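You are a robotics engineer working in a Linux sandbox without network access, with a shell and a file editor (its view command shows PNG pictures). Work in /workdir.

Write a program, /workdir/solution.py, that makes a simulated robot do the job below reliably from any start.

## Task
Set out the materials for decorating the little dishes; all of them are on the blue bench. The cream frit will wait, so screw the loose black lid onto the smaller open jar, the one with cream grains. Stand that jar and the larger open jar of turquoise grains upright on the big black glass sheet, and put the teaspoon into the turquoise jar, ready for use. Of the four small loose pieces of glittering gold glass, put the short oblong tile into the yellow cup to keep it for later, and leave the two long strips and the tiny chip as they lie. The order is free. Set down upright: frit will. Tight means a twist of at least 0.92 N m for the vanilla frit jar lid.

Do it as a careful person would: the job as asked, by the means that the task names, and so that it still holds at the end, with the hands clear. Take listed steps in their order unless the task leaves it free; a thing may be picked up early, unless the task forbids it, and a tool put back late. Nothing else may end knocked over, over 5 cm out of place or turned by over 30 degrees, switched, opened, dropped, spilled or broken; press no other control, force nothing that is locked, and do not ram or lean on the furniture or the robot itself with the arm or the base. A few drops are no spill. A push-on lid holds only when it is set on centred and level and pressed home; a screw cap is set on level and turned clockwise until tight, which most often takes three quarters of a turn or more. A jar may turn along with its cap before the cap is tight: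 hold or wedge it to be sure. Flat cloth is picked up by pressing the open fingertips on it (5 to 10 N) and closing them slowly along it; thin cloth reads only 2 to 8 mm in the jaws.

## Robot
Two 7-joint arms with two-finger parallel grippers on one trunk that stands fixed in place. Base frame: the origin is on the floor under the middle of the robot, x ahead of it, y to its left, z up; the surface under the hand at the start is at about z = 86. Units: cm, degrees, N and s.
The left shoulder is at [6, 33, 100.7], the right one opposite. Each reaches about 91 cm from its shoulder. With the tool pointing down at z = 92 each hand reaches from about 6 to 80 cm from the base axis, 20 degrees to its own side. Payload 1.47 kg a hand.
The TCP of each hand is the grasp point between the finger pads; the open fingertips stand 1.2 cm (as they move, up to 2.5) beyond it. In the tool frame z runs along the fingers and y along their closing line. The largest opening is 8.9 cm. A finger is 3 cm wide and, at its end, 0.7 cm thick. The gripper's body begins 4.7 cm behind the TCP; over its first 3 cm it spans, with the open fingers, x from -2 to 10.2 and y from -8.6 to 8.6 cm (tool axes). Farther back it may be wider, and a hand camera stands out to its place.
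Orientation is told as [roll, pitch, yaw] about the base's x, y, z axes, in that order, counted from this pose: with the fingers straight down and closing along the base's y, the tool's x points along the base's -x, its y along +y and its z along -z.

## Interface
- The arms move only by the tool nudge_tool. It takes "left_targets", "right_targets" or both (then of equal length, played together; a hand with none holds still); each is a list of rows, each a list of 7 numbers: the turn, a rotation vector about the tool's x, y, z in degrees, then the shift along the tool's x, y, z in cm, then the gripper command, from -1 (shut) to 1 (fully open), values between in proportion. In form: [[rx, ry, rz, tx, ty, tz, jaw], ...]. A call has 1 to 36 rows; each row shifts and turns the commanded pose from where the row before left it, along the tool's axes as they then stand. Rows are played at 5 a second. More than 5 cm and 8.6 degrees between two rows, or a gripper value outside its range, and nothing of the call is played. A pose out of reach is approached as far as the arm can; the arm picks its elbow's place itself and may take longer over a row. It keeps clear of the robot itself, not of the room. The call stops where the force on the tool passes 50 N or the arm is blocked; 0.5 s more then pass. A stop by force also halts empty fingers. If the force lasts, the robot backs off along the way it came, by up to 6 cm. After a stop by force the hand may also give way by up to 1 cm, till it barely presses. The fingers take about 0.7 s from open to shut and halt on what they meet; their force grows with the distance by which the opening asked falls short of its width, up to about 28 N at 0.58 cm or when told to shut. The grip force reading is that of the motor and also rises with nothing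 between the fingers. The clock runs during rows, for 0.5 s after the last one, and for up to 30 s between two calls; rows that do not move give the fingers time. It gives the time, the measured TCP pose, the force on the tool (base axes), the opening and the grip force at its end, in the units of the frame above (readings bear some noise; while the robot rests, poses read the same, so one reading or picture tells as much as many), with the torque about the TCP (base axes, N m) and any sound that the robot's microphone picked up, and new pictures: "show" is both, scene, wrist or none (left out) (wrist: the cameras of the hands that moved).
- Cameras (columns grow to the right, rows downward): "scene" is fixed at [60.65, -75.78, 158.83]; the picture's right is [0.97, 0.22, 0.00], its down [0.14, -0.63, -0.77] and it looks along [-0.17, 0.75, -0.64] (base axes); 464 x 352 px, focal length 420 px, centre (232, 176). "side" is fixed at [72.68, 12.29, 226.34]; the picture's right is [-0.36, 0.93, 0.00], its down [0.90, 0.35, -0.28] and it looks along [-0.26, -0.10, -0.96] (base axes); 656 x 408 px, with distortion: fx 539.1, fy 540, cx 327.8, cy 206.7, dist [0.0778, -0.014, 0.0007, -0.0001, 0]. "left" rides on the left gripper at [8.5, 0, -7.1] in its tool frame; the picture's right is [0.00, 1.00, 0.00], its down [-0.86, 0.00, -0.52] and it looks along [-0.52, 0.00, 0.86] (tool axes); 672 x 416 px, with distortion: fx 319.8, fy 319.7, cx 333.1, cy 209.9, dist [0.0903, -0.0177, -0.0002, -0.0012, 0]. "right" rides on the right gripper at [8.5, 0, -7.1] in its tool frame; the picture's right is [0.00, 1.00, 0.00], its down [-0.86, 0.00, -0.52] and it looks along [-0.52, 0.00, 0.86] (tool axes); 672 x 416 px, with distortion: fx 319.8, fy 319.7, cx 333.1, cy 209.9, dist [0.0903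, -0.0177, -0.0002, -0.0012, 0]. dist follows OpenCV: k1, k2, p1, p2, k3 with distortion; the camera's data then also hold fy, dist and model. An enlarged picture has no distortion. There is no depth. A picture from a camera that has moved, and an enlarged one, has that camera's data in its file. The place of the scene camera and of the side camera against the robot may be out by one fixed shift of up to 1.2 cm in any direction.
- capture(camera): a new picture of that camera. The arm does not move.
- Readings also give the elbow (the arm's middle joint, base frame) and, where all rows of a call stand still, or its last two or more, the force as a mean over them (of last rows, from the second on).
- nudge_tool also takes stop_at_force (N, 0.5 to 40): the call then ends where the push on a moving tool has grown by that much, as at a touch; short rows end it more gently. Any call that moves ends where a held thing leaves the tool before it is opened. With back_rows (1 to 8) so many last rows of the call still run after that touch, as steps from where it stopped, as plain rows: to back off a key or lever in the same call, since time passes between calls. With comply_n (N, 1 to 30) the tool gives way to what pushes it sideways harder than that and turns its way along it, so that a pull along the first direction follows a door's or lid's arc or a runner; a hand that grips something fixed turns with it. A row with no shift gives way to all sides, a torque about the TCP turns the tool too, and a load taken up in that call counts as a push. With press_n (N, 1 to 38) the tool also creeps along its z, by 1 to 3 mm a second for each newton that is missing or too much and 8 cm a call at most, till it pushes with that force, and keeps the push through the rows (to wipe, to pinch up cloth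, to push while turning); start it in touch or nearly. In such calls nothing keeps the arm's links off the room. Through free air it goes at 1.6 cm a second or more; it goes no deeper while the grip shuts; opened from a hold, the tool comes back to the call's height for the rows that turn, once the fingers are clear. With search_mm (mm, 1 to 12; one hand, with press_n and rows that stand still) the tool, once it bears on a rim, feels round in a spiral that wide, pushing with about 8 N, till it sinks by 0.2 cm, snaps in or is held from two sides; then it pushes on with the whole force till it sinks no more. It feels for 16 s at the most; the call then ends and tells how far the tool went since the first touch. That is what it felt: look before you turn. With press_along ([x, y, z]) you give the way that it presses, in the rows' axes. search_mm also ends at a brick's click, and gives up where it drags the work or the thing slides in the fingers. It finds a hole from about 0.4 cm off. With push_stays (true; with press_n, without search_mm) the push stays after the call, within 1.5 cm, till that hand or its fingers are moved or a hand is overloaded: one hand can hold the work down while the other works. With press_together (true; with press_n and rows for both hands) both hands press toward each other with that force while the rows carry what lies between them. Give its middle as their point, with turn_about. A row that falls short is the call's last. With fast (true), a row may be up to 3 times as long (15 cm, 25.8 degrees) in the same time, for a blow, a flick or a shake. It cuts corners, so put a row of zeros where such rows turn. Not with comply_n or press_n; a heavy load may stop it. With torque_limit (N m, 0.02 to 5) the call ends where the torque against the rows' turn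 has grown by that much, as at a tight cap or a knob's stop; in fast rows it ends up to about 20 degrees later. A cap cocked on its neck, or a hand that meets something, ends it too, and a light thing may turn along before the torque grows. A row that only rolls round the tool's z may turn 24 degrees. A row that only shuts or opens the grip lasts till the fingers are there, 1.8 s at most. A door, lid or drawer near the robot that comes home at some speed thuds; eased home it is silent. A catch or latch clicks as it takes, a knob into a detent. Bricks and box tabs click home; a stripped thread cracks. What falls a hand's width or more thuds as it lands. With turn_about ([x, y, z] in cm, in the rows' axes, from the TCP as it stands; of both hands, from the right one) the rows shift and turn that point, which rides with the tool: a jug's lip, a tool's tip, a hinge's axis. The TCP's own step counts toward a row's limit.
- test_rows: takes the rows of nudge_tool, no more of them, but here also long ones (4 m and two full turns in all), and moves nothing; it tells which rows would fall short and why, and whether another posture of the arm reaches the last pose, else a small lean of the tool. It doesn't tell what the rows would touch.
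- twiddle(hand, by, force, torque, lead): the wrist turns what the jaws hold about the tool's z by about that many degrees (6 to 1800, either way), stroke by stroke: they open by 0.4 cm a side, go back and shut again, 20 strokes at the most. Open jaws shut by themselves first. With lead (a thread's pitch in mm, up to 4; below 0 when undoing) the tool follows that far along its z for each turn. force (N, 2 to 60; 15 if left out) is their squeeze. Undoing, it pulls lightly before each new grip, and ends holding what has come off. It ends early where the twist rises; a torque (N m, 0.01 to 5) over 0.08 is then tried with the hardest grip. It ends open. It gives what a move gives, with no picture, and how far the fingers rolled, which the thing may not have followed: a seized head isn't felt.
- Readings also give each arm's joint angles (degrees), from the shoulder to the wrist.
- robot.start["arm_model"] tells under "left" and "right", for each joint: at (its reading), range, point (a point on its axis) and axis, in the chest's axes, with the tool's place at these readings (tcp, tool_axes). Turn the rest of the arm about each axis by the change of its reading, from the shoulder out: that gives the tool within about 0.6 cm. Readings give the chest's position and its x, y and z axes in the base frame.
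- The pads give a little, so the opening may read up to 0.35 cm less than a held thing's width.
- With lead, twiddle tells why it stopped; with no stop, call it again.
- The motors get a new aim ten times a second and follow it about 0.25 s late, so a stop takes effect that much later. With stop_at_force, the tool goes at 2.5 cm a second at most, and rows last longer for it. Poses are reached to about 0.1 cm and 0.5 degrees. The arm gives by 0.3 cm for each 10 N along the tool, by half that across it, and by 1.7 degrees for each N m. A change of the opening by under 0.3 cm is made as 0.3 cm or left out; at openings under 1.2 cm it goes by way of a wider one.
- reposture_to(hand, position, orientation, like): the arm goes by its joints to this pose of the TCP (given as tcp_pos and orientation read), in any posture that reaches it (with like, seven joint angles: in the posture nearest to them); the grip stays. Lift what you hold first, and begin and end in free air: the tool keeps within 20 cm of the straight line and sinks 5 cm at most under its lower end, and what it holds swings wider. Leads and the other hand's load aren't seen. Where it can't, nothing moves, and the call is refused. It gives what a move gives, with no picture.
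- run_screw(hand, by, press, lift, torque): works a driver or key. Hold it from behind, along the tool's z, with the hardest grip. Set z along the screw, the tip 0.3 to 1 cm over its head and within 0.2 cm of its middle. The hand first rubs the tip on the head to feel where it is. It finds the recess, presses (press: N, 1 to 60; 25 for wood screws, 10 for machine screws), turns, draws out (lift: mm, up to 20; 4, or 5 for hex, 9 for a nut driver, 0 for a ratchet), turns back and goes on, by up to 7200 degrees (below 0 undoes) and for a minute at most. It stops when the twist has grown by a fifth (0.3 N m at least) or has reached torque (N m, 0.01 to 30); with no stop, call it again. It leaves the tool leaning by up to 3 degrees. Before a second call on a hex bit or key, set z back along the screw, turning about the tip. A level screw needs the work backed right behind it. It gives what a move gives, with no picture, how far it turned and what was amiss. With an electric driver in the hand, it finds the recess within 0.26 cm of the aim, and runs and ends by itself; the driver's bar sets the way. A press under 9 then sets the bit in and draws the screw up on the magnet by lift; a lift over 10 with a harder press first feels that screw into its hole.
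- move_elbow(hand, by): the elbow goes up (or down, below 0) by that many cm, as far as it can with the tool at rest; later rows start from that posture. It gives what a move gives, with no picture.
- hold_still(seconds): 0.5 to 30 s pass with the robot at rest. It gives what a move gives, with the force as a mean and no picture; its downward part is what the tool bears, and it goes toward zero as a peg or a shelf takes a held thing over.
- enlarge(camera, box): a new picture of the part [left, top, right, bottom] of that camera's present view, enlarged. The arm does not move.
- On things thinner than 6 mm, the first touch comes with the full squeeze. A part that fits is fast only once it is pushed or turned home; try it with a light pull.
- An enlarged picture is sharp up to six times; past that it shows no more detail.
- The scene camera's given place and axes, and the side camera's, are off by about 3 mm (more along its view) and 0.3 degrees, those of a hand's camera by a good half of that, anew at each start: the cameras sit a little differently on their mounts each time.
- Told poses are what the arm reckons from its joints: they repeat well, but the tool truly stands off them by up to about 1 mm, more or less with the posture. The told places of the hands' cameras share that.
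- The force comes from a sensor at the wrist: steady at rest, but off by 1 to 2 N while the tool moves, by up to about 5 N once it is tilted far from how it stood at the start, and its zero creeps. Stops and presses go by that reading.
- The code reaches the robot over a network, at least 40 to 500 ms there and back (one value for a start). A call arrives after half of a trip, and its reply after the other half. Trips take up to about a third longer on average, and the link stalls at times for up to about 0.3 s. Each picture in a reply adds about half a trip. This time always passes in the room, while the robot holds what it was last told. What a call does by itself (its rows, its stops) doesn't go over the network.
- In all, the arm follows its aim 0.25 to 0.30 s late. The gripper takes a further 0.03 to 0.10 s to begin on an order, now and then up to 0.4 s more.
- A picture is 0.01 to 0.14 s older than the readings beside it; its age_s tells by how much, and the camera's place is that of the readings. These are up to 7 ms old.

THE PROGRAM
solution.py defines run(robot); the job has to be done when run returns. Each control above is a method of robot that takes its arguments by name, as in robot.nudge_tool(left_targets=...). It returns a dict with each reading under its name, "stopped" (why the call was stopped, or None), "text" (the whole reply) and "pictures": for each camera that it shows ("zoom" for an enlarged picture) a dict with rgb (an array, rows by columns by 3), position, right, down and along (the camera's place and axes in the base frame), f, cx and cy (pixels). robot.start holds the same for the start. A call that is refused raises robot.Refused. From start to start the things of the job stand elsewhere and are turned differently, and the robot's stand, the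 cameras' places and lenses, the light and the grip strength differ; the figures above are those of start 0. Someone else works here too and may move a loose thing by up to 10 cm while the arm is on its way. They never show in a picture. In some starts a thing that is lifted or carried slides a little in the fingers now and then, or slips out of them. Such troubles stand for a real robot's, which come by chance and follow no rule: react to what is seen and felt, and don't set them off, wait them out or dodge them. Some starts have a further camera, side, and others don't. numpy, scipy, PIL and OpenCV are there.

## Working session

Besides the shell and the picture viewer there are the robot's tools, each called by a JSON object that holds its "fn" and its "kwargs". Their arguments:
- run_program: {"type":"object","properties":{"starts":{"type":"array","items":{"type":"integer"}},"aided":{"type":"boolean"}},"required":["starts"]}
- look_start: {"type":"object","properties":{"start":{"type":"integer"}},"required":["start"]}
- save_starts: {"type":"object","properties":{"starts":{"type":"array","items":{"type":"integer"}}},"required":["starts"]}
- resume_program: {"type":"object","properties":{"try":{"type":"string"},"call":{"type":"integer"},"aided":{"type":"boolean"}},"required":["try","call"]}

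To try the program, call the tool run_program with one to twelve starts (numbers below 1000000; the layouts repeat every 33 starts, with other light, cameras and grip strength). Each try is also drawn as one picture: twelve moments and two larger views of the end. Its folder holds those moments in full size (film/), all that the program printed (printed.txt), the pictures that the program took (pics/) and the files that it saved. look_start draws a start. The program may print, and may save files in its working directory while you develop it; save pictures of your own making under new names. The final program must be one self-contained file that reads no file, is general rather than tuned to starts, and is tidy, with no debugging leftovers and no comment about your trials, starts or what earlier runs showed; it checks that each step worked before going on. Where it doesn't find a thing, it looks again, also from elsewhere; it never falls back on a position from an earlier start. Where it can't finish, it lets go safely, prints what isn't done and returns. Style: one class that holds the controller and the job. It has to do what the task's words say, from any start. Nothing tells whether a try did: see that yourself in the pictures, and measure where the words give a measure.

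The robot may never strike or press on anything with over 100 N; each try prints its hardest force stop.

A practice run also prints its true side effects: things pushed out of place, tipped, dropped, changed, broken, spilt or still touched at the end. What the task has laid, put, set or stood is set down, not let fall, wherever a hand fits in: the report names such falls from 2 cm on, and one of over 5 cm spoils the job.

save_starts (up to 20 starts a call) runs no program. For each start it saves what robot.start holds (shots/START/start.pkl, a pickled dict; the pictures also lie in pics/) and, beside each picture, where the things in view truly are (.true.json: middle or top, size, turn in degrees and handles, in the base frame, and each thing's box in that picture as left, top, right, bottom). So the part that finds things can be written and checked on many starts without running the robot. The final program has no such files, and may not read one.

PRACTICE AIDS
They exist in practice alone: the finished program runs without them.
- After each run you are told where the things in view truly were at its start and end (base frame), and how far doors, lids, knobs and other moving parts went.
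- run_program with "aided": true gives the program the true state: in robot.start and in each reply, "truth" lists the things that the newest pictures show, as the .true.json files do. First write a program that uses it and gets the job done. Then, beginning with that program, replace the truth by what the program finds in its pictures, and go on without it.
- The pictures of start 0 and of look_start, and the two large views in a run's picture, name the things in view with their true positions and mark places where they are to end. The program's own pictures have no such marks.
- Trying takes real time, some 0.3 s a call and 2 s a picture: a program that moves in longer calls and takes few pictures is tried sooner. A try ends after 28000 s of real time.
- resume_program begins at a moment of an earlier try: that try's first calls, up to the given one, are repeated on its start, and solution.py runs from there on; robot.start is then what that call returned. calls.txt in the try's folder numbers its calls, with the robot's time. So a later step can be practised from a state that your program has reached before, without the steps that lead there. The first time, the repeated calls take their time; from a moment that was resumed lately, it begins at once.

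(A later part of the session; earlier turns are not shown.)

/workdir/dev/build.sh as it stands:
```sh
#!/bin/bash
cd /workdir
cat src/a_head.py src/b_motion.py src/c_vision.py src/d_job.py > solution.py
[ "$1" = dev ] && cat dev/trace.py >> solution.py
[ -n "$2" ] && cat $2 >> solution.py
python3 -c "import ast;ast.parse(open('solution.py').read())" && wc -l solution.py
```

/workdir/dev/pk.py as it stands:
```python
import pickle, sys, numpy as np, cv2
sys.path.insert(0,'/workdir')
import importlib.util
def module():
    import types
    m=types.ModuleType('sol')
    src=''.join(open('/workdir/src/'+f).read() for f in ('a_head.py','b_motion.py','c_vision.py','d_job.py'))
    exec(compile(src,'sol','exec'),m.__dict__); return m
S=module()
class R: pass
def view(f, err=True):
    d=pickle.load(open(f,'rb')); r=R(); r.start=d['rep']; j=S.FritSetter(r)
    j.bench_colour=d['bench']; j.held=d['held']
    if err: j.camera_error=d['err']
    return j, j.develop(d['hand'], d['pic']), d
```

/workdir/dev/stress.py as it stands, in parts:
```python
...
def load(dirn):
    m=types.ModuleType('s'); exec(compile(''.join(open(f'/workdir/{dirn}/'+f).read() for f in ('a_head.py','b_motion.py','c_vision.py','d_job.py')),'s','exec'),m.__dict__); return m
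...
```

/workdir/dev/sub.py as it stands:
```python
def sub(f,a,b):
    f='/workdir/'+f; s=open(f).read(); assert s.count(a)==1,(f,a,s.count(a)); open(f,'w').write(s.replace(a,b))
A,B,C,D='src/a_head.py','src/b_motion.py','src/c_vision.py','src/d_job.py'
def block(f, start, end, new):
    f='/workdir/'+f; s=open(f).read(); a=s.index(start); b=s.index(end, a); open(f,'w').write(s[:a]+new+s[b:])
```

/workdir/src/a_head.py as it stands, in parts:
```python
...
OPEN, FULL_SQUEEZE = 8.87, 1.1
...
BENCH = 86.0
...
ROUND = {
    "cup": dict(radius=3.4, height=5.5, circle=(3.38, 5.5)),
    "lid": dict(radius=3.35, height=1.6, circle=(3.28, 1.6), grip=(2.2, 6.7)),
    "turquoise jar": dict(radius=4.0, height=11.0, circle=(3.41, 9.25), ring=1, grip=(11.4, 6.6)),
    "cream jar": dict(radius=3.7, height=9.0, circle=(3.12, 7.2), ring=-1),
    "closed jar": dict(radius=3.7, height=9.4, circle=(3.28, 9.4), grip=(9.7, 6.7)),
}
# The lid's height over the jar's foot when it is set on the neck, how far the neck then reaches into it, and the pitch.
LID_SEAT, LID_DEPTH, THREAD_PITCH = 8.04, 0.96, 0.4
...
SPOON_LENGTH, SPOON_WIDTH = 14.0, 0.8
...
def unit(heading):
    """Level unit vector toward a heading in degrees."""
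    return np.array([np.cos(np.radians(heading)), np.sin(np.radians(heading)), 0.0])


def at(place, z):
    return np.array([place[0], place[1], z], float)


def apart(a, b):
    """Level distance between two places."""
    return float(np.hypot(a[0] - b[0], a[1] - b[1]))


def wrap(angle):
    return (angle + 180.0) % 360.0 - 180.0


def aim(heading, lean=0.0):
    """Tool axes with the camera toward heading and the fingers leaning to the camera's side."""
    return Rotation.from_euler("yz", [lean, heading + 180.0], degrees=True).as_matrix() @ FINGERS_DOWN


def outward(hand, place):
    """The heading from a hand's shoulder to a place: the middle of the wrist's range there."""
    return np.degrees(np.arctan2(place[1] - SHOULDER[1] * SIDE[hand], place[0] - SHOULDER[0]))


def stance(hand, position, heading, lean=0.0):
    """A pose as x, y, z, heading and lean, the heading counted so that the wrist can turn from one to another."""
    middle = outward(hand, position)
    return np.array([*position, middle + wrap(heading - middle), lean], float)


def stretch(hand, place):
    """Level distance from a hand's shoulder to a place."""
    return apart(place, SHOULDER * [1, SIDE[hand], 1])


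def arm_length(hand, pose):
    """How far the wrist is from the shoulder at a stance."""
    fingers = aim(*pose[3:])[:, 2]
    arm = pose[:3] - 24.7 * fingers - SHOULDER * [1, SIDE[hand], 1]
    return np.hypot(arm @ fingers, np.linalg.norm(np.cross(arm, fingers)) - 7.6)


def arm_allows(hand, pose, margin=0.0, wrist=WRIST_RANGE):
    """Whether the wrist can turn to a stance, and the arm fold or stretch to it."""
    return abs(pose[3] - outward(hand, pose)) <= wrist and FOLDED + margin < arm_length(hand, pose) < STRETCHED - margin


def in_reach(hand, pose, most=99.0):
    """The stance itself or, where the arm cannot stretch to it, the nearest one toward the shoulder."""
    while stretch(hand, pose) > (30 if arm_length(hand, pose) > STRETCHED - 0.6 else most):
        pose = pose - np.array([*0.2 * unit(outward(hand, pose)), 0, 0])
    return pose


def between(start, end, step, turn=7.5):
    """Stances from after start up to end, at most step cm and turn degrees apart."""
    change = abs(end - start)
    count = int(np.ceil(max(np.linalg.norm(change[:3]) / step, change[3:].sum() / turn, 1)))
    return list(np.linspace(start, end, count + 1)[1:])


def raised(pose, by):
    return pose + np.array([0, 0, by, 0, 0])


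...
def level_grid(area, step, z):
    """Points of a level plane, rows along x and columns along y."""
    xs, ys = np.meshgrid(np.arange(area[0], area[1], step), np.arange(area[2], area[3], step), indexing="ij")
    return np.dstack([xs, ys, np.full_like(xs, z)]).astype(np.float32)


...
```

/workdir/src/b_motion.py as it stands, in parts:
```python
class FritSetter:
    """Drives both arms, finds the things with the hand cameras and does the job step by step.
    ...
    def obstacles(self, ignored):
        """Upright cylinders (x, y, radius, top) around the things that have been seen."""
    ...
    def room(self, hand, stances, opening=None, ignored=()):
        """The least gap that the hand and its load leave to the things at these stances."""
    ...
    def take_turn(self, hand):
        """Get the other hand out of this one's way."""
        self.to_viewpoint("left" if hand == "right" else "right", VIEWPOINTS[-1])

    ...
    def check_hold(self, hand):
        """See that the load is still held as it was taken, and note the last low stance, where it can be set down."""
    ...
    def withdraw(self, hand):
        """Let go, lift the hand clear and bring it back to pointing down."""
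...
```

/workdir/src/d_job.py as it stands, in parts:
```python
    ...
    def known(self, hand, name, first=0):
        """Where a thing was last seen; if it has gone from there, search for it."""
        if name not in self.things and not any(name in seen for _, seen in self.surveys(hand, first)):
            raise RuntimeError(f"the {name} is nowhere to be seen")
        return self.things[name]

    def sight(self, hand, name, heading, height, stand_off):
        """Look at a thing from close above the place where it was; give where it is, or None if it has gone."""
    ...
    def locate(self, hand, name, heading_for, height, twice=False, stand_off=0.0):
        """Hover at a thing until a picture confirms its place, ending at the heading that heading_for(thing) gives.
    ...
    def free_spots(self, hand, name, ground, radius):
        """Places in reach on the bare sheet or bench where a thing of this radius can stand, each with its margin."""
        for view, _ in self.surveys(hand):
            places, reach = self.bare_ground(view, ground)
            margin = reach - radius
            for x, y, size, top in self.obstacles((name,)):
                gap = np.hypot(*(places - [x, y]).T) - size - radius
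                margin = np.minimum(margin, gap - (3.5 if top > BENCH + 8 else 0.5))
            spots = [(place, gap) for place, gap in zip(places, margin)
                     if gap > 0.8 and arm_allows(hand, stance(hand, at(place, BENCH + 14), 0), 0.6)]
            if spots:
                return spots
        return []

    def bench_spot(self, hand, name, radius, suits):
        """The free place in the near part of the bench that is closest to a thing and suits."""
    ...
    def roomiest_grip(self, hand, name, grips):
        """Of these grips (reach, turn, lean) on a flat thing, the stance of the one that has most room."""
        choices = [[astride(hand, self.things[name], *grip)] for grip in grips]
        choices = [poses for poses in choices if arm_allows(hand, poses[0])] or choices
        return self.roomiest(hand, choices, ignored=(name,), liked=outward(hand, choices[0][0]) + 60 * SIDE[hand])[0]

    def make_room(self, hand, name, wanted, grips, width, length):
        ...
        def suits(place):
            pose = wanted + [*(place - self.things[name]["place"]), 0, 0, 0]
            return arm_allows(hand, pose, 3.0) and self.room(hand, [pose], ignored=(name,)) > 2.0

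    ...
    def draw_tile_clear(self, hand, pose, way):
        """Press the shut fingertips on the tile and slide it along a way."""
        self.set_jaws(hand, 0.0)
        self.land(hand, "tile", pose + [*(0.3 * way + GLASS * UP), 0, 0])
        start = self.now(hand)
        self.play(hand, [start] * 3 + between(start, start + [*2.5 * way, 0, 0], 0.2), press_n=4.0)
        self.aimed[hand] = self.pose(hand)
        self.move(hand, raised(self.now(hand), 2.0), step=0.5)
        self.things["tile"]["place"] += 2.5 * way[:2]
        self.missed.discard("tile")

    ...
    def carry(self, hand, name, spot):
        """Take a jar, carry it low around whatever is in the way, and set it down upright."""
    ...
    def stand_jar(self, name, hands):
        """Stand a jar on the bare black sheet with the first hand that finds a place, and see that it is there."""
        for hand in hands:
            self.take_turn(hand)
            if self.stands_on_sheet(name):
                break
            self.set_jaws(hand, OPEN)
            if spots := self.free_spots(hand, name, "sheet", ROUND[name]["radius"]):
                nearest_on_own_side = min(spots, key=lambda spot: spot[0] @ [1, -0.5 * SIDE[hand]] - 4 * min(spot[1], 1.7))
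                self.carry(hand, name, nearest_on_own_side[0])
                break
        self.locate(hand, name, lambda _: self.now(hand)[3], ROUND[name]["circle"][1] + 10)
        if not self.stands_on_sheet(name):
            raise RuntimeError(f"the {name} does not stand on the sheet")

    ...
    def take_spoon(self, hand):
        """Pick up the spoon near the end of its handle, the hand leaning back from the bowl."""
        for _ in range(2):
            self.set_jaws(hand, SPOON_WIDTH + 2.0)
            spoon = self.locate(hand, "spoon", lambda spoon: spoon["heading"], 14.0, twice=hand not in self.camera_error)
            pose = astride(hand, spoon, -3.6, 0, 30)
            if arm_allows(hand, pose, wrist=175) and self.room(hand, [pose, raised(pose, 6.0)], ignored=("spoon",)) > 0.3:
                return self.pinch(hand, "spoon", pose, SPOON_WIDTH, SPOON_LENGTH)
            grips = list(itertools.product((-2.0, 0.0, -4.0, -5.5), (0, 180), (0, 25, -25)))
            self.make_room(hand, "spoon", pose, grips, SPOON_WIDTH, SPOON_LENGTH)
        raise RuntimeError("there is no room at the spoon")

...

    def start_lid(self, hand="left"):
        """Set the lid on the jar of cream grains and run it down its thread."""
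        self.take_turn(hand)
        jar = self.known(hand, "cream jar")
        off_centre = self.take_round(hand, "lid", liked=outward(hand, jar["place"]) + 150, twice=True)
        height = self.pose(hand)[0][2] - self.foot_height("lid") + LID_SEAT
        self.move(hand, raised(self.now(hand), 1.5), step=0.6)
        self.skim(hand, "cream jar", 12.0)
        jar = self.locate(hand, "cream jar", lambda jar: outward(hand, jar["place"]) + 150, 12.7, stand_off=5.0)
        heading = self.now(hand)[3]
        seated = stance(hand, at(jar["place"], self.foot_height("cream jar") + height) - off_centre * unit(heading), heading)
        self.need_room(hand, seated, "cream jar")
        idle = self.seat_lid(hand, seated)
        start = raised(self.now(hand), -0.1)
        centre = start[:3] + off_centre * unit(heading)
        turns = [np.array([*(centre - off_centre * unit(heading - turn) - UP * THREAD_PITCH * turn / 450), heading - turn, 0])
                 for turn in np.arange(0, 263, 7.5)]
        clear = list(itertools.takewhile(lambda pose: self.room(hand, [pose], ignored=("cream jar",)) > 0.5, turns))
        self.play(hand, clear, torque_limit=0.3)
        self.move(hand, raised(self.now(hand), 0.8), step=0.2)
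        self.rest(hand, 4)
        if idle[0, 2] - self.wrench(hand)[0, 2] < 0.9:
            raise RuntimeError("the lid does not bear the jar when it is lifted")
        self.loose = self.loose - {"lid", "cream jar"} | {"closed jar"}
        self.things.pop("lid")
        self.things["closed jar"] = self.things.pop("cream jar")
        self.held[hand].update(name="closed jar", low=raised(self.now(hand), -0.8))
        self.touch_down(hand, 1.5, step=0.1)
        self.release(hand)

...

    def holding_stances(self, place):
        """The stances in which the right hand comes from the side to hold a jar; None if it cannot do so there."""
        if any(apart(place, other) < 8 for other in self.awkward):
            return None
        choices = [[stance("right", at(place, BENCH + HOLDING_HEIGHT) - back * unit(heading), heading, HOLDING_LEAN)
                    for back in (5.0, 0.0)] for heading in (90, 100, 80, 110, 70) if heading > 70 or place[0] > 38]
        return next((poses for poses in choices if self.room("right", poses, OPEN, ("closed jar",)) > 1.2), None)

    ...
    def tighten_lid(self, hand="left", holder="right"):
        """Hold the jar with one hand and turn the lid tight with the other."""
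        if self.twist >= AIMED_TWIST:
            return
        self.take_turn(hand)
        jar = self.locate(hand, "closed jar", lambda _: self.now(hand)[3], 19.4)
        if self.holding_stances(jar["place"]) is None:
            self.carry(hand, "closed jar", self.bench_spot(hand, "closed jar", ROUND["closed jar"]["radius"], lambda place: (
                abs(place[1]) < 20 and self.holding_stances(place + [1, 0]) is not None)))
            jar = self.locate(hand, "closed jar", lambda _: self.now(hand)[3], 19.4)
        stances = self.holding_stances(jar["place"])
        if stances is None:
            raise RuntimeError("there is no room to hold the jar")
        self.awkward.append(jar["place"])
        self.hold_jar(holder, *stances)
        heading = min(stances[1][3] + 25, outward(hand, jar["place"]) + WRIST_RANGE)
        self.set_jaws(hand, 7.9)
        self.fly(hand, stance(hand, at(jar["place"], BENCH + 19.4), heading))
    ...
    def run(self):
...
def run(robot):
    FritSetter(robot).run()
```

View /workdir/shots/1/pics/000_scene.png

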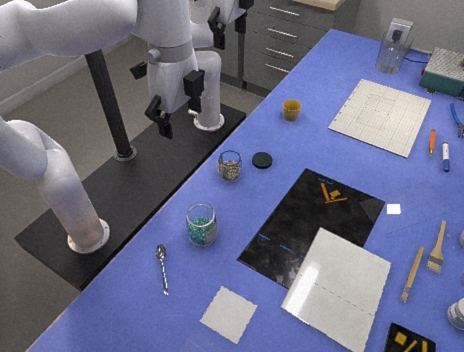

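```bash
cd /workdir; cat > dev/fuzz.py <<'EOF'
"""Planner on random layouts with a kinematic stand-in and perfect sight."""
import sys, pickle, io, contextlib, inspect, numpy as np, cv2
sys.path.insert(0, '/workdir/dev')
from pk import S
from multiprocessing import Pool
START = pickle.load(open('/workdir/shots/1/start.pkl', 'rb'))
class Rb:
    start = START
    class Refused(Exception): pass
def layout(seed, grow=3.0, gap=9.6):
    r = np.random.default_rng(seed)
    off = np.array([r.choice([0, 0, 0, 5]), r.choice([-5, 0, 5])], float)
    box = {'cup': (28, 57, 3, 52), 'cream jar': (28, 48, -17, 18), 'turquoise jar': (28.5, 48, -36, -3), 'spoon': (27, 50, -52, -8)}
    while True:
        W = {'lid': dict(place=np.array([41., 14.])), 'tile': dict(place=np.array([66.3, 13.7]), heading=-123.)}
        for n, (a, b, c, d) in box.items():
            W[n] = dict(place=np.array([r.uniform(a, b + (grow if n == 'cup' else 0)), r.uniform(c - grow, d + grow)]))
        W['spoon']['heading'] = r.uniform(-180, 180)
        R = [n for n in W if n not in ('tile', 'spoon')]
        pts = W['spoon']['place'] + np.linspace(-7, 7, 8)[:, None] * S.unit(W['spoon']['heading'])[:2]
        if any(S.apart(W[a]['place'], W[b]['place']) < gap + (0.8 if 'turquoise jar' in (a, b) else 0) for a in R for b in R if a < b): continue
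        if any(np.linalg.norm(pts - W[a]['place'], axis=1).min() < 7.0 for a in R): continue
        if pts[:, 0].min() < 23.5 or (pts[:, 0] > 50.5).any(): continue
        if W['cup']['place'][0] > 48 and W['cup']['place'][1] < 23.5: continue
        for t in W.values(): t['place'] = t['place'] + off
        return W, off
class Fake(S.FritSetter):
    def __init__(s, W, off):
        s.cur = None; s.W = W; s.off = off; s.notes = []; s.inside = set()
        super().__init__(Rb)
        s.cur = {h: S.FritSetter.now(s, h) for h in S.SIDE}; s.w = dict.fromkeys(S.SIDE, S.OPEN); s.rel = {}
        s.reading = dict(START)
    def pose(s, h): return S.FritSetter.pose(s, h) if s.cur is None else (s.cur[h][:3].copy(), S.aim(*s.cur[h][3:]))
    def now(s, h): return s.cur[h].copy()
    def width(s, h): return s.w[h]
    def gripping(s, h): return s.w[h] > s.opening[h] + 0.01
    def wrench(s, h):
        return np.array([[0, 0, -2. * (s.who() == 'start_lid')], [0, 0, 0]])
    def who(s, skip=('play', 'move', 'rest', 'touch_down', 'who', 'wrench', 'set_jaws', 'flag')):
        f = sys._getframe(1)
        while f.f_code.co_name in skip: f = f.f_back
        return f.f_code.co_name
    def flag(s, what):
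        f = sys._getframe(1); c = []
        while f.f_code.co_name != 'run': c.append(f.f_code.co_name); f = f.f_back
        s.notes.append(what + ' in ' + '>'.join([x for x in c[::-1] if x not in ('play', 'move', 'rest')]))
    def play(s, h, st, **kw):
        if not st: return False
        bad = [p for p in st if not S.arm_allows(h, p, -0.5, wrist=177) and p[4] < 70]
        if bad: s.flag('reach len %.1f wrist %.0f' % (S.arm_length(h, bad[0]), bad[0][3] - S.outward(h, bad[0])))
        keep = s.things; s.things = {n: t for n, t in s.W.items() if n not in s.inside}
        for name in list(s.things):
            g = s.room(h, st[::2], ignored=[n for n in s.things if n != name])
            if g < 0 and not (min(S.apart(p, s.W[name]['place']) for p in (st[0], st[-1])) < (13 if 'spoon' in s.rel.get(h, [''])[0] or name == 'spoon' or s.who() == 'put_spoon' else 5.5 if st[-1][4] > 70 else 2)):
                s.flag('hit %s %.1f' % (name, g))
        s.things = keep
        s.cur[h] = np.array(st[-1], float); s.aimed[h] = s.pose(h)
        if h in s.rel:
            n, d = s.rel[h]; s.W[n]['place'] = (s.cur[h][:3] + S.aim(*s.cur[h][3:]) @ d)[:2]
        s.check_hold(h); return False
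    def set_jaws(s, h, o):
        s.opening[h] = o
        if h in s.rel and o > s.w[h]:
            n = s.rel.pop(h)[0]
            if n == 'tile' and S.apart(s.W[n]['place'], s.W['cup']['place']) < 2: s.inside.add(n)
            if n == 'spoon' and s.cur[h][4] < -40: s.inside.add(n)
            if n == 'lid' and S.apart(s.W[n]['place'], s.W['cream jar']['place']) < 1: s.W.pop('lid'); s.W['closed jar'] = s.W.pop('cream jar')
        s.w[h] = 7.4 if s.who() == 'hold_jar' and o == 0 else o
    def grasp(s, h, name, width, points, *a):
        s.w[h] = width; s.opening[h] = 0
        p, ax = s.pose(h); s.rel[h] = (name, (S.at(s.W[name]['place'], p[2]) - p) @ ax)
        s.held[h] = dict(name=name, width=width, points=np.array(points), low=s.now(h))
    def touch_down(s, h, depth, **kw):
        who = s.who(); by = {'land': 1.6, 'keep_tile': None, 'put_spoon': 2.9, 'seat_lid': 1.5, 'start_lid': 0.8}.get(who, 0)
        if by == 0: by = s.cur[h][2] - s.held[h]['low'][2]
        s.play(h, S.between(s.now(h), S.raised(s.now(h), -(by or depth)), 1.0)); return by and s.cur[h][2]
    def reposture(s, h, pose, like): s.cur[h] = pose.copy(); s.aimed[h] = s.pose(h)
    def lift_elbow(s, h): pass
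    def unwind(s, h): pass
    def twist_tight(s, h, pose, stroke):
        s.w[h] = 6.7; s.play(h, S.between(pose, pose - [0, 0, 0, stroke, 0], 1)); s.twist = 1.2; s.w[h] = s.opening[h] = 7.9
    def develop(s, h, pic): return s.look(h)
    def look(s, h):
        z = np.zeros((4, 4), np.float32)
        return dict(START['pictures']['left'], **{'black': z, 'free': z, 'not bench': z, 'gold': z})
    def find(s, v, n, area=S.WORK_AREA):
        if n in s.W and n not in s.inside:
            p = s.W[n]['place']
            if area[0] < p[0] < area[1] and area[2] < p[1] < area[3]: return dict(s.W[n], place=p.copy(), score=1.0)
    def fit_circle(s, v, n, c, least): return s.find(v, n)
    def shows_tile_in(s, c): return 'tile' in s.inside
    def shows_handle_in(s, c): return 'spoon' in s.inside
    def clear_of_gold(s, t, o): return 0.7 * S.unit(t['heading'] + 180), 0.3
    def bare_ground(s, v, ground):
        g = S.level_grid(S.WORK_AREA, 0.3, 0)[..., :2]; x, y = np.moveaxis(g - s.off, 2, 0)
        box = lambda cx, cy, a, b: (abs(x - cx) < a / 2) & (abs(y - cy) < b / 2)
        sheet = box(66.4, -0.7, 27.7, 40.1)
        m = (sheet & ~box(77.6, -12.9, 20, 28)) if ground == 'sheet' else ((x > 22) & ~sheet & ~box(58.5, -33.5, 10, 10) & ~box(58.5, -45.5, 10, 10) & ~box(58.5, -57.5, 10, 10) & ~box(70, 50, 30, 30))
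        for *p, r, top in s.obstacles(()): m &= np.linalg.norm(g - p, axis=2) > r + 1
        s.seen_as[ground] = s.seen_as[ground] | m; s.seen_as['gold'] = box(65.5, 12.6, 9, 7)
        return super().bare_ground(v, ground)
def one(seed):
    W, off = layout(seed); first = {n: (t['place'].round(0).tolist(), round(t.get('heading', 0))) for n, t in W.items() if n != 'tile'}
    j = Fake(W, off); out = io.StringIO()
    with contextlib.redirect_stdout(out): j.run()
    return seed, first, out.getvalue().strip().split('\n'), j.notes
if __name__ == '__main__':
    seeds = range(int(sys.argv[1]), int(sys.argv[2])) if len(sys.argv) == 3 else map(int, sys.argv[1].split(','))
    cv2.setNumThreads(1); n = bad = 0
    with Pool(4) as p:
        for seed, first, out, notes in p.imap(one, seeds):
            n += 1; bad += out[-1] != 'The job is done.'
            if len(out) > 1 or notes:
                print(seed, ' '.join('%s%s%s' % (k[:4], v[0], v[1] or '') for k, v in first.items()).replace('.0', '').replace(', ', ','))
                for l in list(dict.fromkeys(out + notes))[:5]:
                    if l != 'The job is done.': print('     ', l[:170])
    print(n, 'layouts,', bad, 'failed')
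EOF
nproc; time OMP_NUM_THREADS=1 python3 dev/fuzz.py 0 12 2>&1 | tail -50
```

```text
2
0 lid[46,14] cup[42,2] crea[33,13] turq[51,-15] spoo[49,-28]157
      Setback in put_spoon: the spoon did not get down into the jar
      Not done: the spoon is not in the turquoise jar.
1 lid[41,14] cup[36,41] crea[34,-0] turq[48,-1] spoo[44,-28]-80
      Setback in put_spoon: the spoon did not get down into the jar
      Not done: the spoon is not in the turquoise jar.
2 lid[46,9] cup[43,40] crea[35,-0] turq[48,-37] spoo[33,-46]57
      Setback in put_spoon: the spoon did not get down into the jar
      Not done: the spoon is not in the turquoise jar.
3 lid[46,9] cup[54,44] crea[53,-19] turq[44,-10] spoo[33,-31]-117
      Setback in put_spoon: the spoon did not get down into the jar
      Setback in start_lid: there is no room for the left hand at the cream jar
      Setback in stand_cream: the left arm cannot take the stance that is needed
      Not done: the spoon is not in the turquoise jar; the cream jar is not on the sheet.
      reach len 66.6 wrist 150 in start_lid>seat_lid
4 lid[41,19] cup[38,49] crea[30,1] turq[46,2] spoo[32,-46]104
      Setback in put_spoon: the spoon did not get down into the jar
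      Not done: the spoon is not in the turquoise jar.
5 lid[41,19] cup[31,43] crea[41,0] turq[44,-26] spoo[36,-10]-43
      Setback in put_spoon: the spoon did not get down into the jar
      Not done: the spoon is not in the turquoise jar.
      hit spoon -0.4 in tighten_lid>hold_jar
6 lid[41,14] cup[30,47] crea[28,20] turq[45,-8] spoo[28,-45]126
      Setback in put_spoon: the spoon did not get down into the jar
      Not done: the spoon is not in the turquoise jar.
7 lid[46,14] cup[53,28] crea[43,-10] turq[34,-31] spoo[48,-45]-47
      Setback in put_spoon: the spoon did not get down into the jar
      Not done: the spoon is not in the turquoise jar.
8 lid[41,9] cup[38,38] crea[47,0] turq[34,-26] spoo[31,-38]141
      Setback in put_spoon: the spoon did not get down into the jar
      Not done: the spoon is not in the turquoise jar.
9 lid[41,19] cup[44,9] crea[28,19] turq[48,-3] spoo[34,-15]-72
      Setback in put_spoon: the spoon did not get down into the jar
      Not done: the spoon is not in the turquoise jar.
10 lid[46,19] cup[44,42] crea[36,-5] turq[50,-11] spoo[38,-43]-131
      Setback in put_spoon: the spoon did not get down into the jar
      Not done: the spoon is not in the turquoise jar.
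11 lid[41,9] cup[46,49] crea[32,-2] turq[38,-30] spoo[41,-48]109
      Setback in put_spoon: the spoon did not get down into the jar
      Not done: the spoon is not in the turquoise jar.
12 layouts, 12 failed
real	0m6.494s
user	0m12.021s
sys	0m0.190s
```

```bash
cd /workdir; python3 - <<'EOF'
s=open('dev/fuzz.py').read()
s=s.replace("'put_spoon': 2.9,","'put_spoon': None if depth == 3.0 else 2.9,")
open('dev/fuzz.py','w').write(s)
EOF
time OMP_NUM_THREADS=1 python3 dev/fuzz.py 0 200 2>&1 | tail -120
```

```text
3 lid[46,9] cup[54,44] crea[53,-19] turq[44,-10] spoo[33,-31]-117
      Setback in start_lid: there is no room for the left hand at the cream jar
      Not done: the lid is not on its jar; the lid is not tight; the cream jar is not on the sheet.
27 lid[41,19] cup[42,41] crea[46,-14] turq[35,-4] spoo[41,-44]140
      Setback in start_lid: there is no room for the left hand at the cream jar
      Not done: the lid is not on its jar; the lid is not tight; the cream jar is not on the sheet.
34 lid[41,9] cup[33,22] crea[47,-24] turq[40,-7] spoo[36,-44]20
      Setback in stand_cream: the left arm cannot take the stance that is needed
      Not done: the cream jar is not on the sheet.
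      reach len 66.8 wrist 150 in start_lid>seat_lid
      reach len 66.4 wrist 150 in start_lid>seat_lid
      reach len 66.2 wrist 150 in start_lid>seat_lid>touch_down
39 lid[46,14] cup[49,52] crea[48,-17] turq[35,-34] spoo[43,-6]-166
      reach len 65.2 wrist 160 in tighten_lid>fly
56 lid[41,19] cup[29,38] crea[46,-12] turq[45,4] spoo[35,-40]-77
      Setback in start_lid: there is no room for the left hand at the cream jar
      Not done: the lid is not on its jar; the lid is not tight; the cream jar is not on the sheet.
75 lid[41,9] cup[49,41] crea[48,-17] turq[35,-27] spoo[31,-10]147
      hit turquoise jar -0.0 in tighten_lid>twist_tight
94 lid[41,9] cup[44,39] crea[45,-19] turq[38,-31] spoo[39,-52]-118
      Setback in start_lid: there is no room for the left hand at the cream jar
      Not done: the lid is not on its jar; the lid is not tight; the cream jar is not on the sheet.
97 lid[41,19] cup[42,34] crea[48,-8] turq[43,-33] spoo[28,-32]67
      hit turquoise jar -0.2 in tighten_lid
      hit turquoise jar -0.1 in tighten_lid>twist_tight
111 lid[41,9] cup[35,20] crea[46,-18] turq[43,-36] spoo[29,-51]-138
      hit turquoise jar -0.2 in tighten_lid
      hit turquoise jar -0.1 in tighten_lid>twist_tight
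133 lid[41,19] cup[58,43] crea[31,12] turq[41,-10] spoo[31,-2]-140
      Setback in put_spoon: no better place for the spoon was found
139 lid[41,14] cup[31,7] crea[31,21] turq[32,-28] spoo[42,-6]-146
      Setback in put_spoon: no better place for the spoon was found
      Not done: the spoon is not in the turquoise jar.
      reach len 45.6 wrist 177 in put_spoon>take_spoon>locate>sight>fly
      reach len 45.6 wrist 177 in put_spoon>take_spoon>make_room>bench_spot>free_spots>surveys>to_viewpoint>fly
152 lid[41,9] cup[45,43] crea[44,-24] turq[30,-14] spoo[45,-54]-139
      reach len 67.3 wrist 160 in tighten_lid>fly
159 lid[46,19] cup[37,54] crea[48,-5] turq[38,-2] spoo[42,-37]175
      reach len 39.0 wrist -179 in put_spoon>take_spoon>locate>sight>fly
      reach len 39.0 wrist -179 in put_spoon>take_spoon>make_room>bench_spot>free_spots>surveys>to_viewpoint>fly
170 lid[46,19] cup[64,52] crea[52,-7] turq[52,-33] spoo[33,-17]63
      hit turquoise jar -0.2 in tighten_lid
      hit turquoise jar -0.3 in tighten_lid>twist_tight
196 lid[41,19] cup[41,45] crea[47,-10] turq[29,-31] spoo[35,-45]167
      Setback in start_lid: there is no room for the left hand at the cream jar
      Not done: the lid is not on its jar; the lid is not tight; the cream jar is not on the sheet.
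200 layouts, 7 failed
real	0m52.955s
user	1m44.029s
sys	0m0.794s
```

```bash
cd /workdir; python3 - <<'EOF'
import pickle
s=pickle.load(open('/workdir/shots/1/start.pkl','rb')); print(s['arm_model']['right']['range'])
EOF
cat > /tmp/e3.py <<'EOF'
import sys
sys.path.insert(0, "/workdir/dev")
from sub import *
sub(A, '''circle=(3.12, 7.2), ring=-1),''', '''circle=(3.12, 7.2), ring=-1, grip=(9.5, 6.0)),''')
sub(A, '''def in_reach(hand, pose, most=99.0):''', '''def can_lift_at(hand, place):
    """Whether a hand can take a jar from above at a place, or set one down there."""
    return arm_allows(hand, stance(hand, at(place, BENCH + 14), 0), 0.6)


def in_reach(hand, pose, most=99.0):''')
sub(D, '''            spots = [(place, gap) for place, gap in zip(places, margin)
                     if gap > 0.8 and arm_allows(hand, stance(hand, at(place, BENCH + 14), 0), 0.6)]
            if spots:
''', '''            if spots := [(place, gap) for place, gap in zip(places, margin) if gap > 0.8 and can_lift_at(hand, place)]:
''')
sub(D, '''            pose = wanted + [*(place - self.things[name]["place"]), 0, 0, 0]
''', '''            pose = stance(hand, wanted[:3] + at(place - self.things[name]["place"], 0), *wanted[3:])
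''')
sub(D, '''            if spots := self.free_spots(hand, name, "sheet", ROUND[name]["radius"]):
''', '''            spots = self.free_spots(hand, name, "sheet", ROUND[name]["radius"])
            if spots and can_lift_at(hand, self.known(hand, name)["place"]):
''')
sub(D, '''        for _ in range(2):
            self.set_jaws(hand, SPOON_WIDTH + 2.0)
            spoon = self.locate(hand, "spoon", lambda spoon: spoon["heading"], 14.0, twice=hand not in self.camera_error)
''', '''        def along(spoon):
            middle = outward(hand, spoon["place"])
            return middle + np.clip(wrap(spoon["heading"] - middle), -172, 172)

        for _ in range(2):
            self.set_jaws(hand, SPOON_WIDTH + 2.0)
            spoon = self.locate(hand, "spoon", along, 14.0, twice=hand not in self.camera_error)
''')
sub(D, '''    def start_lid(self, hand="left"):
        """Set the lid on the jar of cream grains and run it down its thread."""
        self.take_turn(hand)
        jar = self.known(hand, "cream jar")
''', '''    def can_cap_at(self, place, margin=0.0):
        """Whether the left hand reaches the cream jar at a place and has room to turn all round on its lid."""
        poses = [stance("left", at(place, BENCH + ROUND["closed jar"]["grip"][0]), heading) for heading in range(0, 360, 20)]
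        return (arm_allows("left", raised(poses[0], 10), margin)
                and self.room("left", poses, 7.9, CREAM_PARTS) > 0.5 + margin)

    def bring_to_hand(self, name):
        """Carry the open or closed cream jar to the nearest place where it can be held and its lid turned."""
        def suits(place):
            return abs(place[1]) < 20 and self.can_cap_at(place, 1.5) and self.holding_stances(place + [1, 0]) is not None

        hand = "left" if can_lift_at("left", self.things[name]["place"]) else "right"
        self.take_turn(hand)
        self.carry(hand, name, self.bench_spot(hand, name, ROUND[name]["radius"], suits))
        self.withdraw(hand)
        self.take_turn("left")

    def start_lid(self, hand="left"):
        """Set the lid on the jar of cream grains and run it down its thread."""
        self.take_turn(hand)
        if not self.can_cap_at(self.known(hand, "cream jar")["place"]):
            self.bring_to_hand("cream jar")
        jar = self.known(hand, "cream jar")
''')
sub(D, '''self.room("right", poses, OPEN, ("closed jar",)) > 1.2''', '''self.room("right", poses, OPEN, CREAM_PARTS) > 1.2''')
sub(D, '''        if self.holding_stances(jar["place"]) is None:
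            self.carry(hand, "closed jar", self.bench_spot(hand, "closed jar", ROUND["closed jar"]["radius"], lambda place: (
                abs(place[1]) < 20 and self.holding_stances(place + [1, 0]) is not None)))
''', '''        if not self.can_cap_at(jar["place"]) or self.holding_stances(jar["place"]) is None:
            self.bring_to_hand("closed jar")
''')
sub(A, '''# The lid's height over''', '''CREAM_PARTS = ("cream jar", "lid", "closed jar")
# The lid's height over''')
EOF
python3 /tmp/e3.py; dev/build.sh dev; time OMP_NUM_THREADS=1 python3 dev/fuzz.py 0 1000 2>&1 | tail -120
```

```text
[[-175.0, 175.0], [-116.0, 118.0], [-175.0, 175.0], [-3.0, 181.0], [-175.0, 175.0], [-95.0, 178.0], [-175.0, 175.0]]
1339 solution.py
139 lid[41,14] cup[31,7] crea[31,21] turq[32,-28] spoo[42,-6]-146
      Setback in tighten_lid: there is no room to hold the jar
      Not done: the lid is not tight; the cream jar is not on the sheet.
200 lid[41,14] cup[34,6] crea[28,17] turq[35,-19] spoo[47,-14]99
      Setback in tighten_lid: there is no room to hold the jar
      Not done: the lid is not tight; the cream jar is not on the sheet.
235 lid[41,14] cup[30,4] crea[30,17] turq[35,-6] spoo[35,-24]98
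      Setback in tighten_lid: there is no room to hold the jar
      Not done: the lid is not tight; the cream jar is not on the sheet.
239 lid[46,9] cup[40,-4] crea[51,0] turq[46,-30] spoo[40,-52]-49
      Setback in tighten_lid: there is no room to hold the jar
      Not done: the lid is not tight; the cream jar is not on the sheet.
535 lid[41,19] cup[52,58] crea[35,-0] turq[44,-28] spoo[41,-7]-121
      Setback in put_spoon: there is no room for the right hand at the spoon
556 lid[41,19] cup[32,11] crea[29,22] turq[44,-26] spoo[29,-31]-37
      Setback in tighten_lid: there is no room to hold the jar
      Not done: the lid is not tight; the cream jar is not on the sheet.
611 lid[46,19] cup[45,58] crea[35,-0] turq[44,-31] spoo[44,-6]33
      hit turquoise jar -0.8 in put_spoon>take_spoon>make_room>fly
      hit turquoise jar -0.8 in put_spoon>take_spoon>make_room>touch_down
      hit turquoise jar -0.8 in put_spoon>take_spoon>locate>sight>fly
739 lid[46,19] cup[43,28] crea[44,-0] turq[39,-22] spoo[41,-8]176
      Setback in put_spoon: there is no room for the right hand at the spoon
788 lid[41,9] cup[46,49] crea[47,-13] turq[32,-28] spoo[44,-22]-34
      Setback in put_spoon: there is no room for the right hand at the spoon
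811 lid[41,19] cup[32,13] crea[30,25] turq[31,-32] spoo[37,-12]-150
      Setback in tighten_lid: there is no room to hold the jar
      Not done: the lid is not tight; the cream jar is not on the sheet.
822 lid[41,14] cup[34,5] crea[30,21] turq[43,-6] spoo[38,-44]-109
      Setback in tighten_lid: there is no room to hold the jar
      Not done: the lid is not tight; the cream jar is not on the sheet.
869 lid[41,14] cup[42,25] crea[40,-12] turq[40,-30] spoo[43,-21]-154
      Setback in put_spoon: there is no room for the right hand at the spoon
944 lid[41,14] cup[29,9] crea[29,19] turq[31,-10] spoo[37,-49]-114
      Setback in tighten_lid: there is no room to hold the jar
      Not done: the lid is not tight; the cream jar is not on the sheet.
1000 layouts, 8 failed
real	6m35.784s
user	12m59.633s
sys	0m4.180s
```

```bash
cd /workdir; cat > /tmp/e4.py <<'EOF'
import sys
sys.path.insert(0, "/workdir/dev")
from sub import *
sub(D, '''self.can_cap_at(place, 1.5) and self.holding_stances(place + [1, 0]) is not None''', '''self.can_cap_at(place, 1.5) and self.holding_stances(place, 1.0) is not None''')
sub(D, '''    def holding_stances(self, place):''', '''    def holding_stances(self, place, margin=0.0):''')
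sub(D, '''apart(place, other) < 8 for other''', '''apart(place, other) < 8 + margin for other''')
sub(D, '''if heading > 70 or place[0] > 38]''', '''if heading > 70 or place[0] > 38 + margin]''')
sub(D, '''OPEN, CREAM_PARTS) > 1.2), None)''', '''OPEN, CREAM_PARTS) > 1.2 + margin), None)''')
sub(D, '''        def suits(place):
            pose = stance(hand, wanted[:3] + at(place - self.things[name]["place"], 0), *wanted[3:])
            return arm_allows(hand, pose, 3.0) and self.room(hand, [pose], ignored=(name,)) > 2.0
''', '''        def suits(place):
            shift = at(place - self.things[name]["place"], 0)
            poses = [stance(hand, pose[:3] + shift, *pose[3:]) for pose in (wanted, grip)]
            return arm_allows(hand, poses[0], 3.0) and self.room(hand, poses, ignored=(name,)) > 2.0

        grip = self.roomiest_grip(hand, name, grips)
''')
sub(D, '''        grip = self.roomiest_grip(hand, name, grips)

''', '''        grip = self.roomiest_grip(hand, name, grips)
''')
sub(B, '''        start = self.now(hand)
        if stretch(hand, end) > stretch(hand, start) + 5:
''', '''        start = self.now(hand)
        if self.room(hand, [end]) < 0:
            raise RuntimeError(f"there is no room where the {hand} hand is to go")
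        if stretch(hand, end) > stretch(hand, start) + 5:
''')
EOF
python3 /tmp/e4.py; dev/build.sh dev; OMP_NUM_THREADS=1 python3 dev/fuzz.py 139,200,235,239,535,556,611,739,788,811,822,869,944 2>&1 | tail -40; grep -n "def make_room" -A 20 src/d_job.py
```

```text
1343 solution.py
535 lid[41,19] cup[52,58] crea[35,-0] turq[44,-28] spoo[41,-7]-121
      Setback in put_spoon: there is no room for the right hand at the spoon
739 lid[46,19] cup[43,28] crea[44,-0] turq[39,-22] spoo[41,-8]176
      Setback in put_spoon: there is no room for the right hand at the spoon
788 lid[41,9] cup[46,49] crea[47,-13] turq[32,-28] spoo[44,-22]-34
      Setback in put_spoon: there is no room for the right hand at the spoon
869 lid[41,14] cup[42,25] crea[40,-12] turq[40,-30] spoo[43,-21]-154
      Setback in put_spoon: there is no room for the right hand at the spoon
13 layouts, 0 failed
119:    def make_room(self, hand, name, wanted, grips, width, length):
120-        """Take a flat thing by one of these grips and lay it down where the hand can take the wanted stance."""
121-        def suits(place):
122-            shift = at(place - self.things[name]["place"], 0)
123-            poses = [stance(hand, pose[:3] + shift, *pose[3:]) for pose in (wanted, grip)]
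124-            return arm_allows(hand, poses[0], 3.0) and self.room(hand, poses, ignored=(name,)) > 2.0
125-
126-        grip = self.roomiest_grip(hand, name, grips)
127-        spot = self.bench_spot(hand, name, length / 2, suits)
128-        self.set_jaws(hand, width + 1.2)
129-        thing = self.locate(hand, name, lambda _: self.roomiest_grip(hand, name, grips)[3], 14.0)
130-        self.pinch(hand, name, self.roomiest_grip(hand, name, grips), width, length)
131-        self.fly(hand, self.now(hand) + [*(spot - thing["place"]), 0, 0, 0], SWERVES, step=1.0)
132-        self.touch_down(hand, 3.0)
133-        self.release(hand, 0.6)
134-        self.things[name]["place"] = spot
135-
136-    def tile_is_kept(self, hand):
137-        cup = self.locate(hand, "cup", lambda _: self.now(hand)[3], 16.0, stand_off=4.0)
138-        if self.shows_tile_in(cup):
139-            self.loose.discard("tile")
```

```bash
cd /workdir; cat > /tmp/d.py <<'EOF'
import sys; sys.path.insert(0,'/workdir/dev')
from fuzz import *
for seed in (739,535,788,869):
    W,off=layout(seed); j=Fake(W,off)
    nr=j.need_room
    def f(h,pose,name):
        if name=='spoon': print('   need_room',j.who(skip=('f','who','land','pinch')),pose.round(1),'%.2f'%j.room(h,[pose],ignored=(name,)),j.w[h],W['spoon'], W['turquoise jar']['place'].round(1))
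        return nr(h,pose,name)
    j.need_room=f; print(seed); j.run()
EOF
python3 /tmp/d.py
```

```text
739
   need_room make_room [ 46.2  -8.6  88.9  -4.2 -25. ] -0.33 2.0 {'place': array([40.98052438, -8.18286814]), 'heading': 175.83641575803176} [63.4 -9.9]
Setback in put_spoon: there is no room for the right hand at the spoon
   need_room make_room [ 46.2  -8.6  88.9  -4.2 -25. ] -0.33 2.0 {'place': array([40.98052438, -8.18286814]), 'heading': 175.83641575803176} [63.4 -9.9]
Setback in put_spoon: there is no room for the right hand at the spoon
   need_room make_room [ 46.2  -8.6  88.9  -4.2 -25. ] -0.33 2.0 {'place': array([40.98052438, -8.18286814]), 'heading': 175.83641575803176} [63.4 -9.9]
Setback in put_spoon: there is no room for the right hand at the spoon
   need_room take_spoon [ 44.5  -8.4  88.9 175.8  30. ] 3.73 2.8 {'place': array([40.98052438, -8.18286814]), 'heading': 175.83641575803176} [63.4 -9.9]
The job is done.
535
   need_room make_room [41.1 -6.8 88.9 59.4 25. ] -0.50 2.0 {'place': array([40.96930263, -7.02342419]), 'heading': -120.63136131604156} [58.3 -9.9]
Setback in put_spoon: there is no room for the right hand at the spoon
   need_room make_room [41.1 -6.8 88.9 59.4 25. ] -0.50 2.0 {'place': array([40.96930263, -7.02342419]), 'heading': -120.63136131604156} [58.3 -9.9]
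Setback in put_spoon: there is no room for the right hand at the spoon
   need_room make_room [41.1 -6.8 88.9 59.4 25. ] -0.50 2.0 {'place': array([40.96930263, -7.02342419]), 'heading': -120.63136131604156} [58.3 -9.9]
Setback in put_spoon: there is no room for the right hand at the spoon
   need_room take_spoon [  42.8   -4.    88.9 -120.6   30. ] 4.03 2.8 {'place': array([40.96930263, -7.02342419]), 'heading': -120.63136131604156} [58.3 -9.9]
The job is done.
788
   need_room make_room [ 44.2 -22.1  88.9 -33.9 -25. ] 0.18 2.0 {'place': array([ 44.47674148, -22.31893559]), 'heading': -33.94018772914984} [ 58.3 -19.8]
Setback in put_spoon: there is no room for the right hand at the spoon
   need_room make_room [ 44.2 -22.1  88.9 -33.9 -25. ] 0.18 2.0 {'place': array([ 44.47674148, -22.31893559]), 'heading': -33.94018772914984} [ 58.3 -19.8]
Setback in put_spoon: there is no room for the right hand at the spoon
   need_room make_room [ 44.2 -22.1  88.9 -33.9 -25. ] 0.18 2.0 {'place': array([ 44.47674148, -22.31893559]), 'heading': -33.94018772914984} [ 58.3 -19.8]
Setback in put_spoon: there is no room for the right hand at the spoon
   need_room take_spoon [ 41.5 -20.3  88.9 -33.9  30. ] 7.02 2.8 {'place': array([ 44.47674148, -22.31893559]), 'heading': -33.94018772914984} [ 58.3 -19.8]
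The job is done.
869
   need_room make_room [ 43.  -20.8  88.9  26.2  25. ] -0.66 2.0 {'place': array([ 42.67175546, -20.96107985]), 'heading': -153.82960107212963} [ 58.3 -15. ]
Setback in put_spoon: there is no room for the right hand at the spoon
   need_room make_room [ 43.  -20.8  88.9  26.2  25. ] -0.66 2.0 {'place': array([ 42.67175546, -20.96107985]), 'heading': -153.82960107212963} [ 58.3 -15. ]
Setback in put_spoon: there is no room for the right hand at the spoon
   need_room make_room [ 43.  -20.8  88.9  26.2  25. ] -0.66 2.0 {'place': array([ 42.67175546, -20.96107985]), 'heading': -153.82960107212963} [ 58.3 -15. ]
Setback in put_spoon: there is no room for the right hand at the spoon
   need_room make_room [ 44.7 -19.9  88.9  26.2  25. ] 3.01 2.0 {'place': array([ 42.67175546, -20.96107985]), 'heading': -153.82960107212963} [ 58.3 -15. ]
   need_room take_spoon [  48.6  -29.6   88.9 -153.8   30. ] 2.27 2.8 {'place': array([ 45.40000153, -31.20000076]), 'heading': -153.82960107212963} [ 58.3 -15. ]
The job is done.
```

```bash
cd /workdir; cat > dev/x_bring.py <<'EOF'


_cap, _lift, _first = FritSetter.can_cap_at, can_lift_at, []
def _can_cap_at(self, place, margin=0.0):
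    if not _first: _first.append(np.array(place))
    return apart(place, _first[0]) > 8 + margin and _cap(self, place, margin)
FritSetter.can_cap_at = _can_cap_at
def can_lift_at(hand, place):
    if hand == "left" and _first and _first[0][1] < -3 and apart(place, _first[0]) < 2: return False
    return _lift(hand, place)
EOF
dev/build.sh dev dev/x_bring.py
```

```text
1353 solution.py
```

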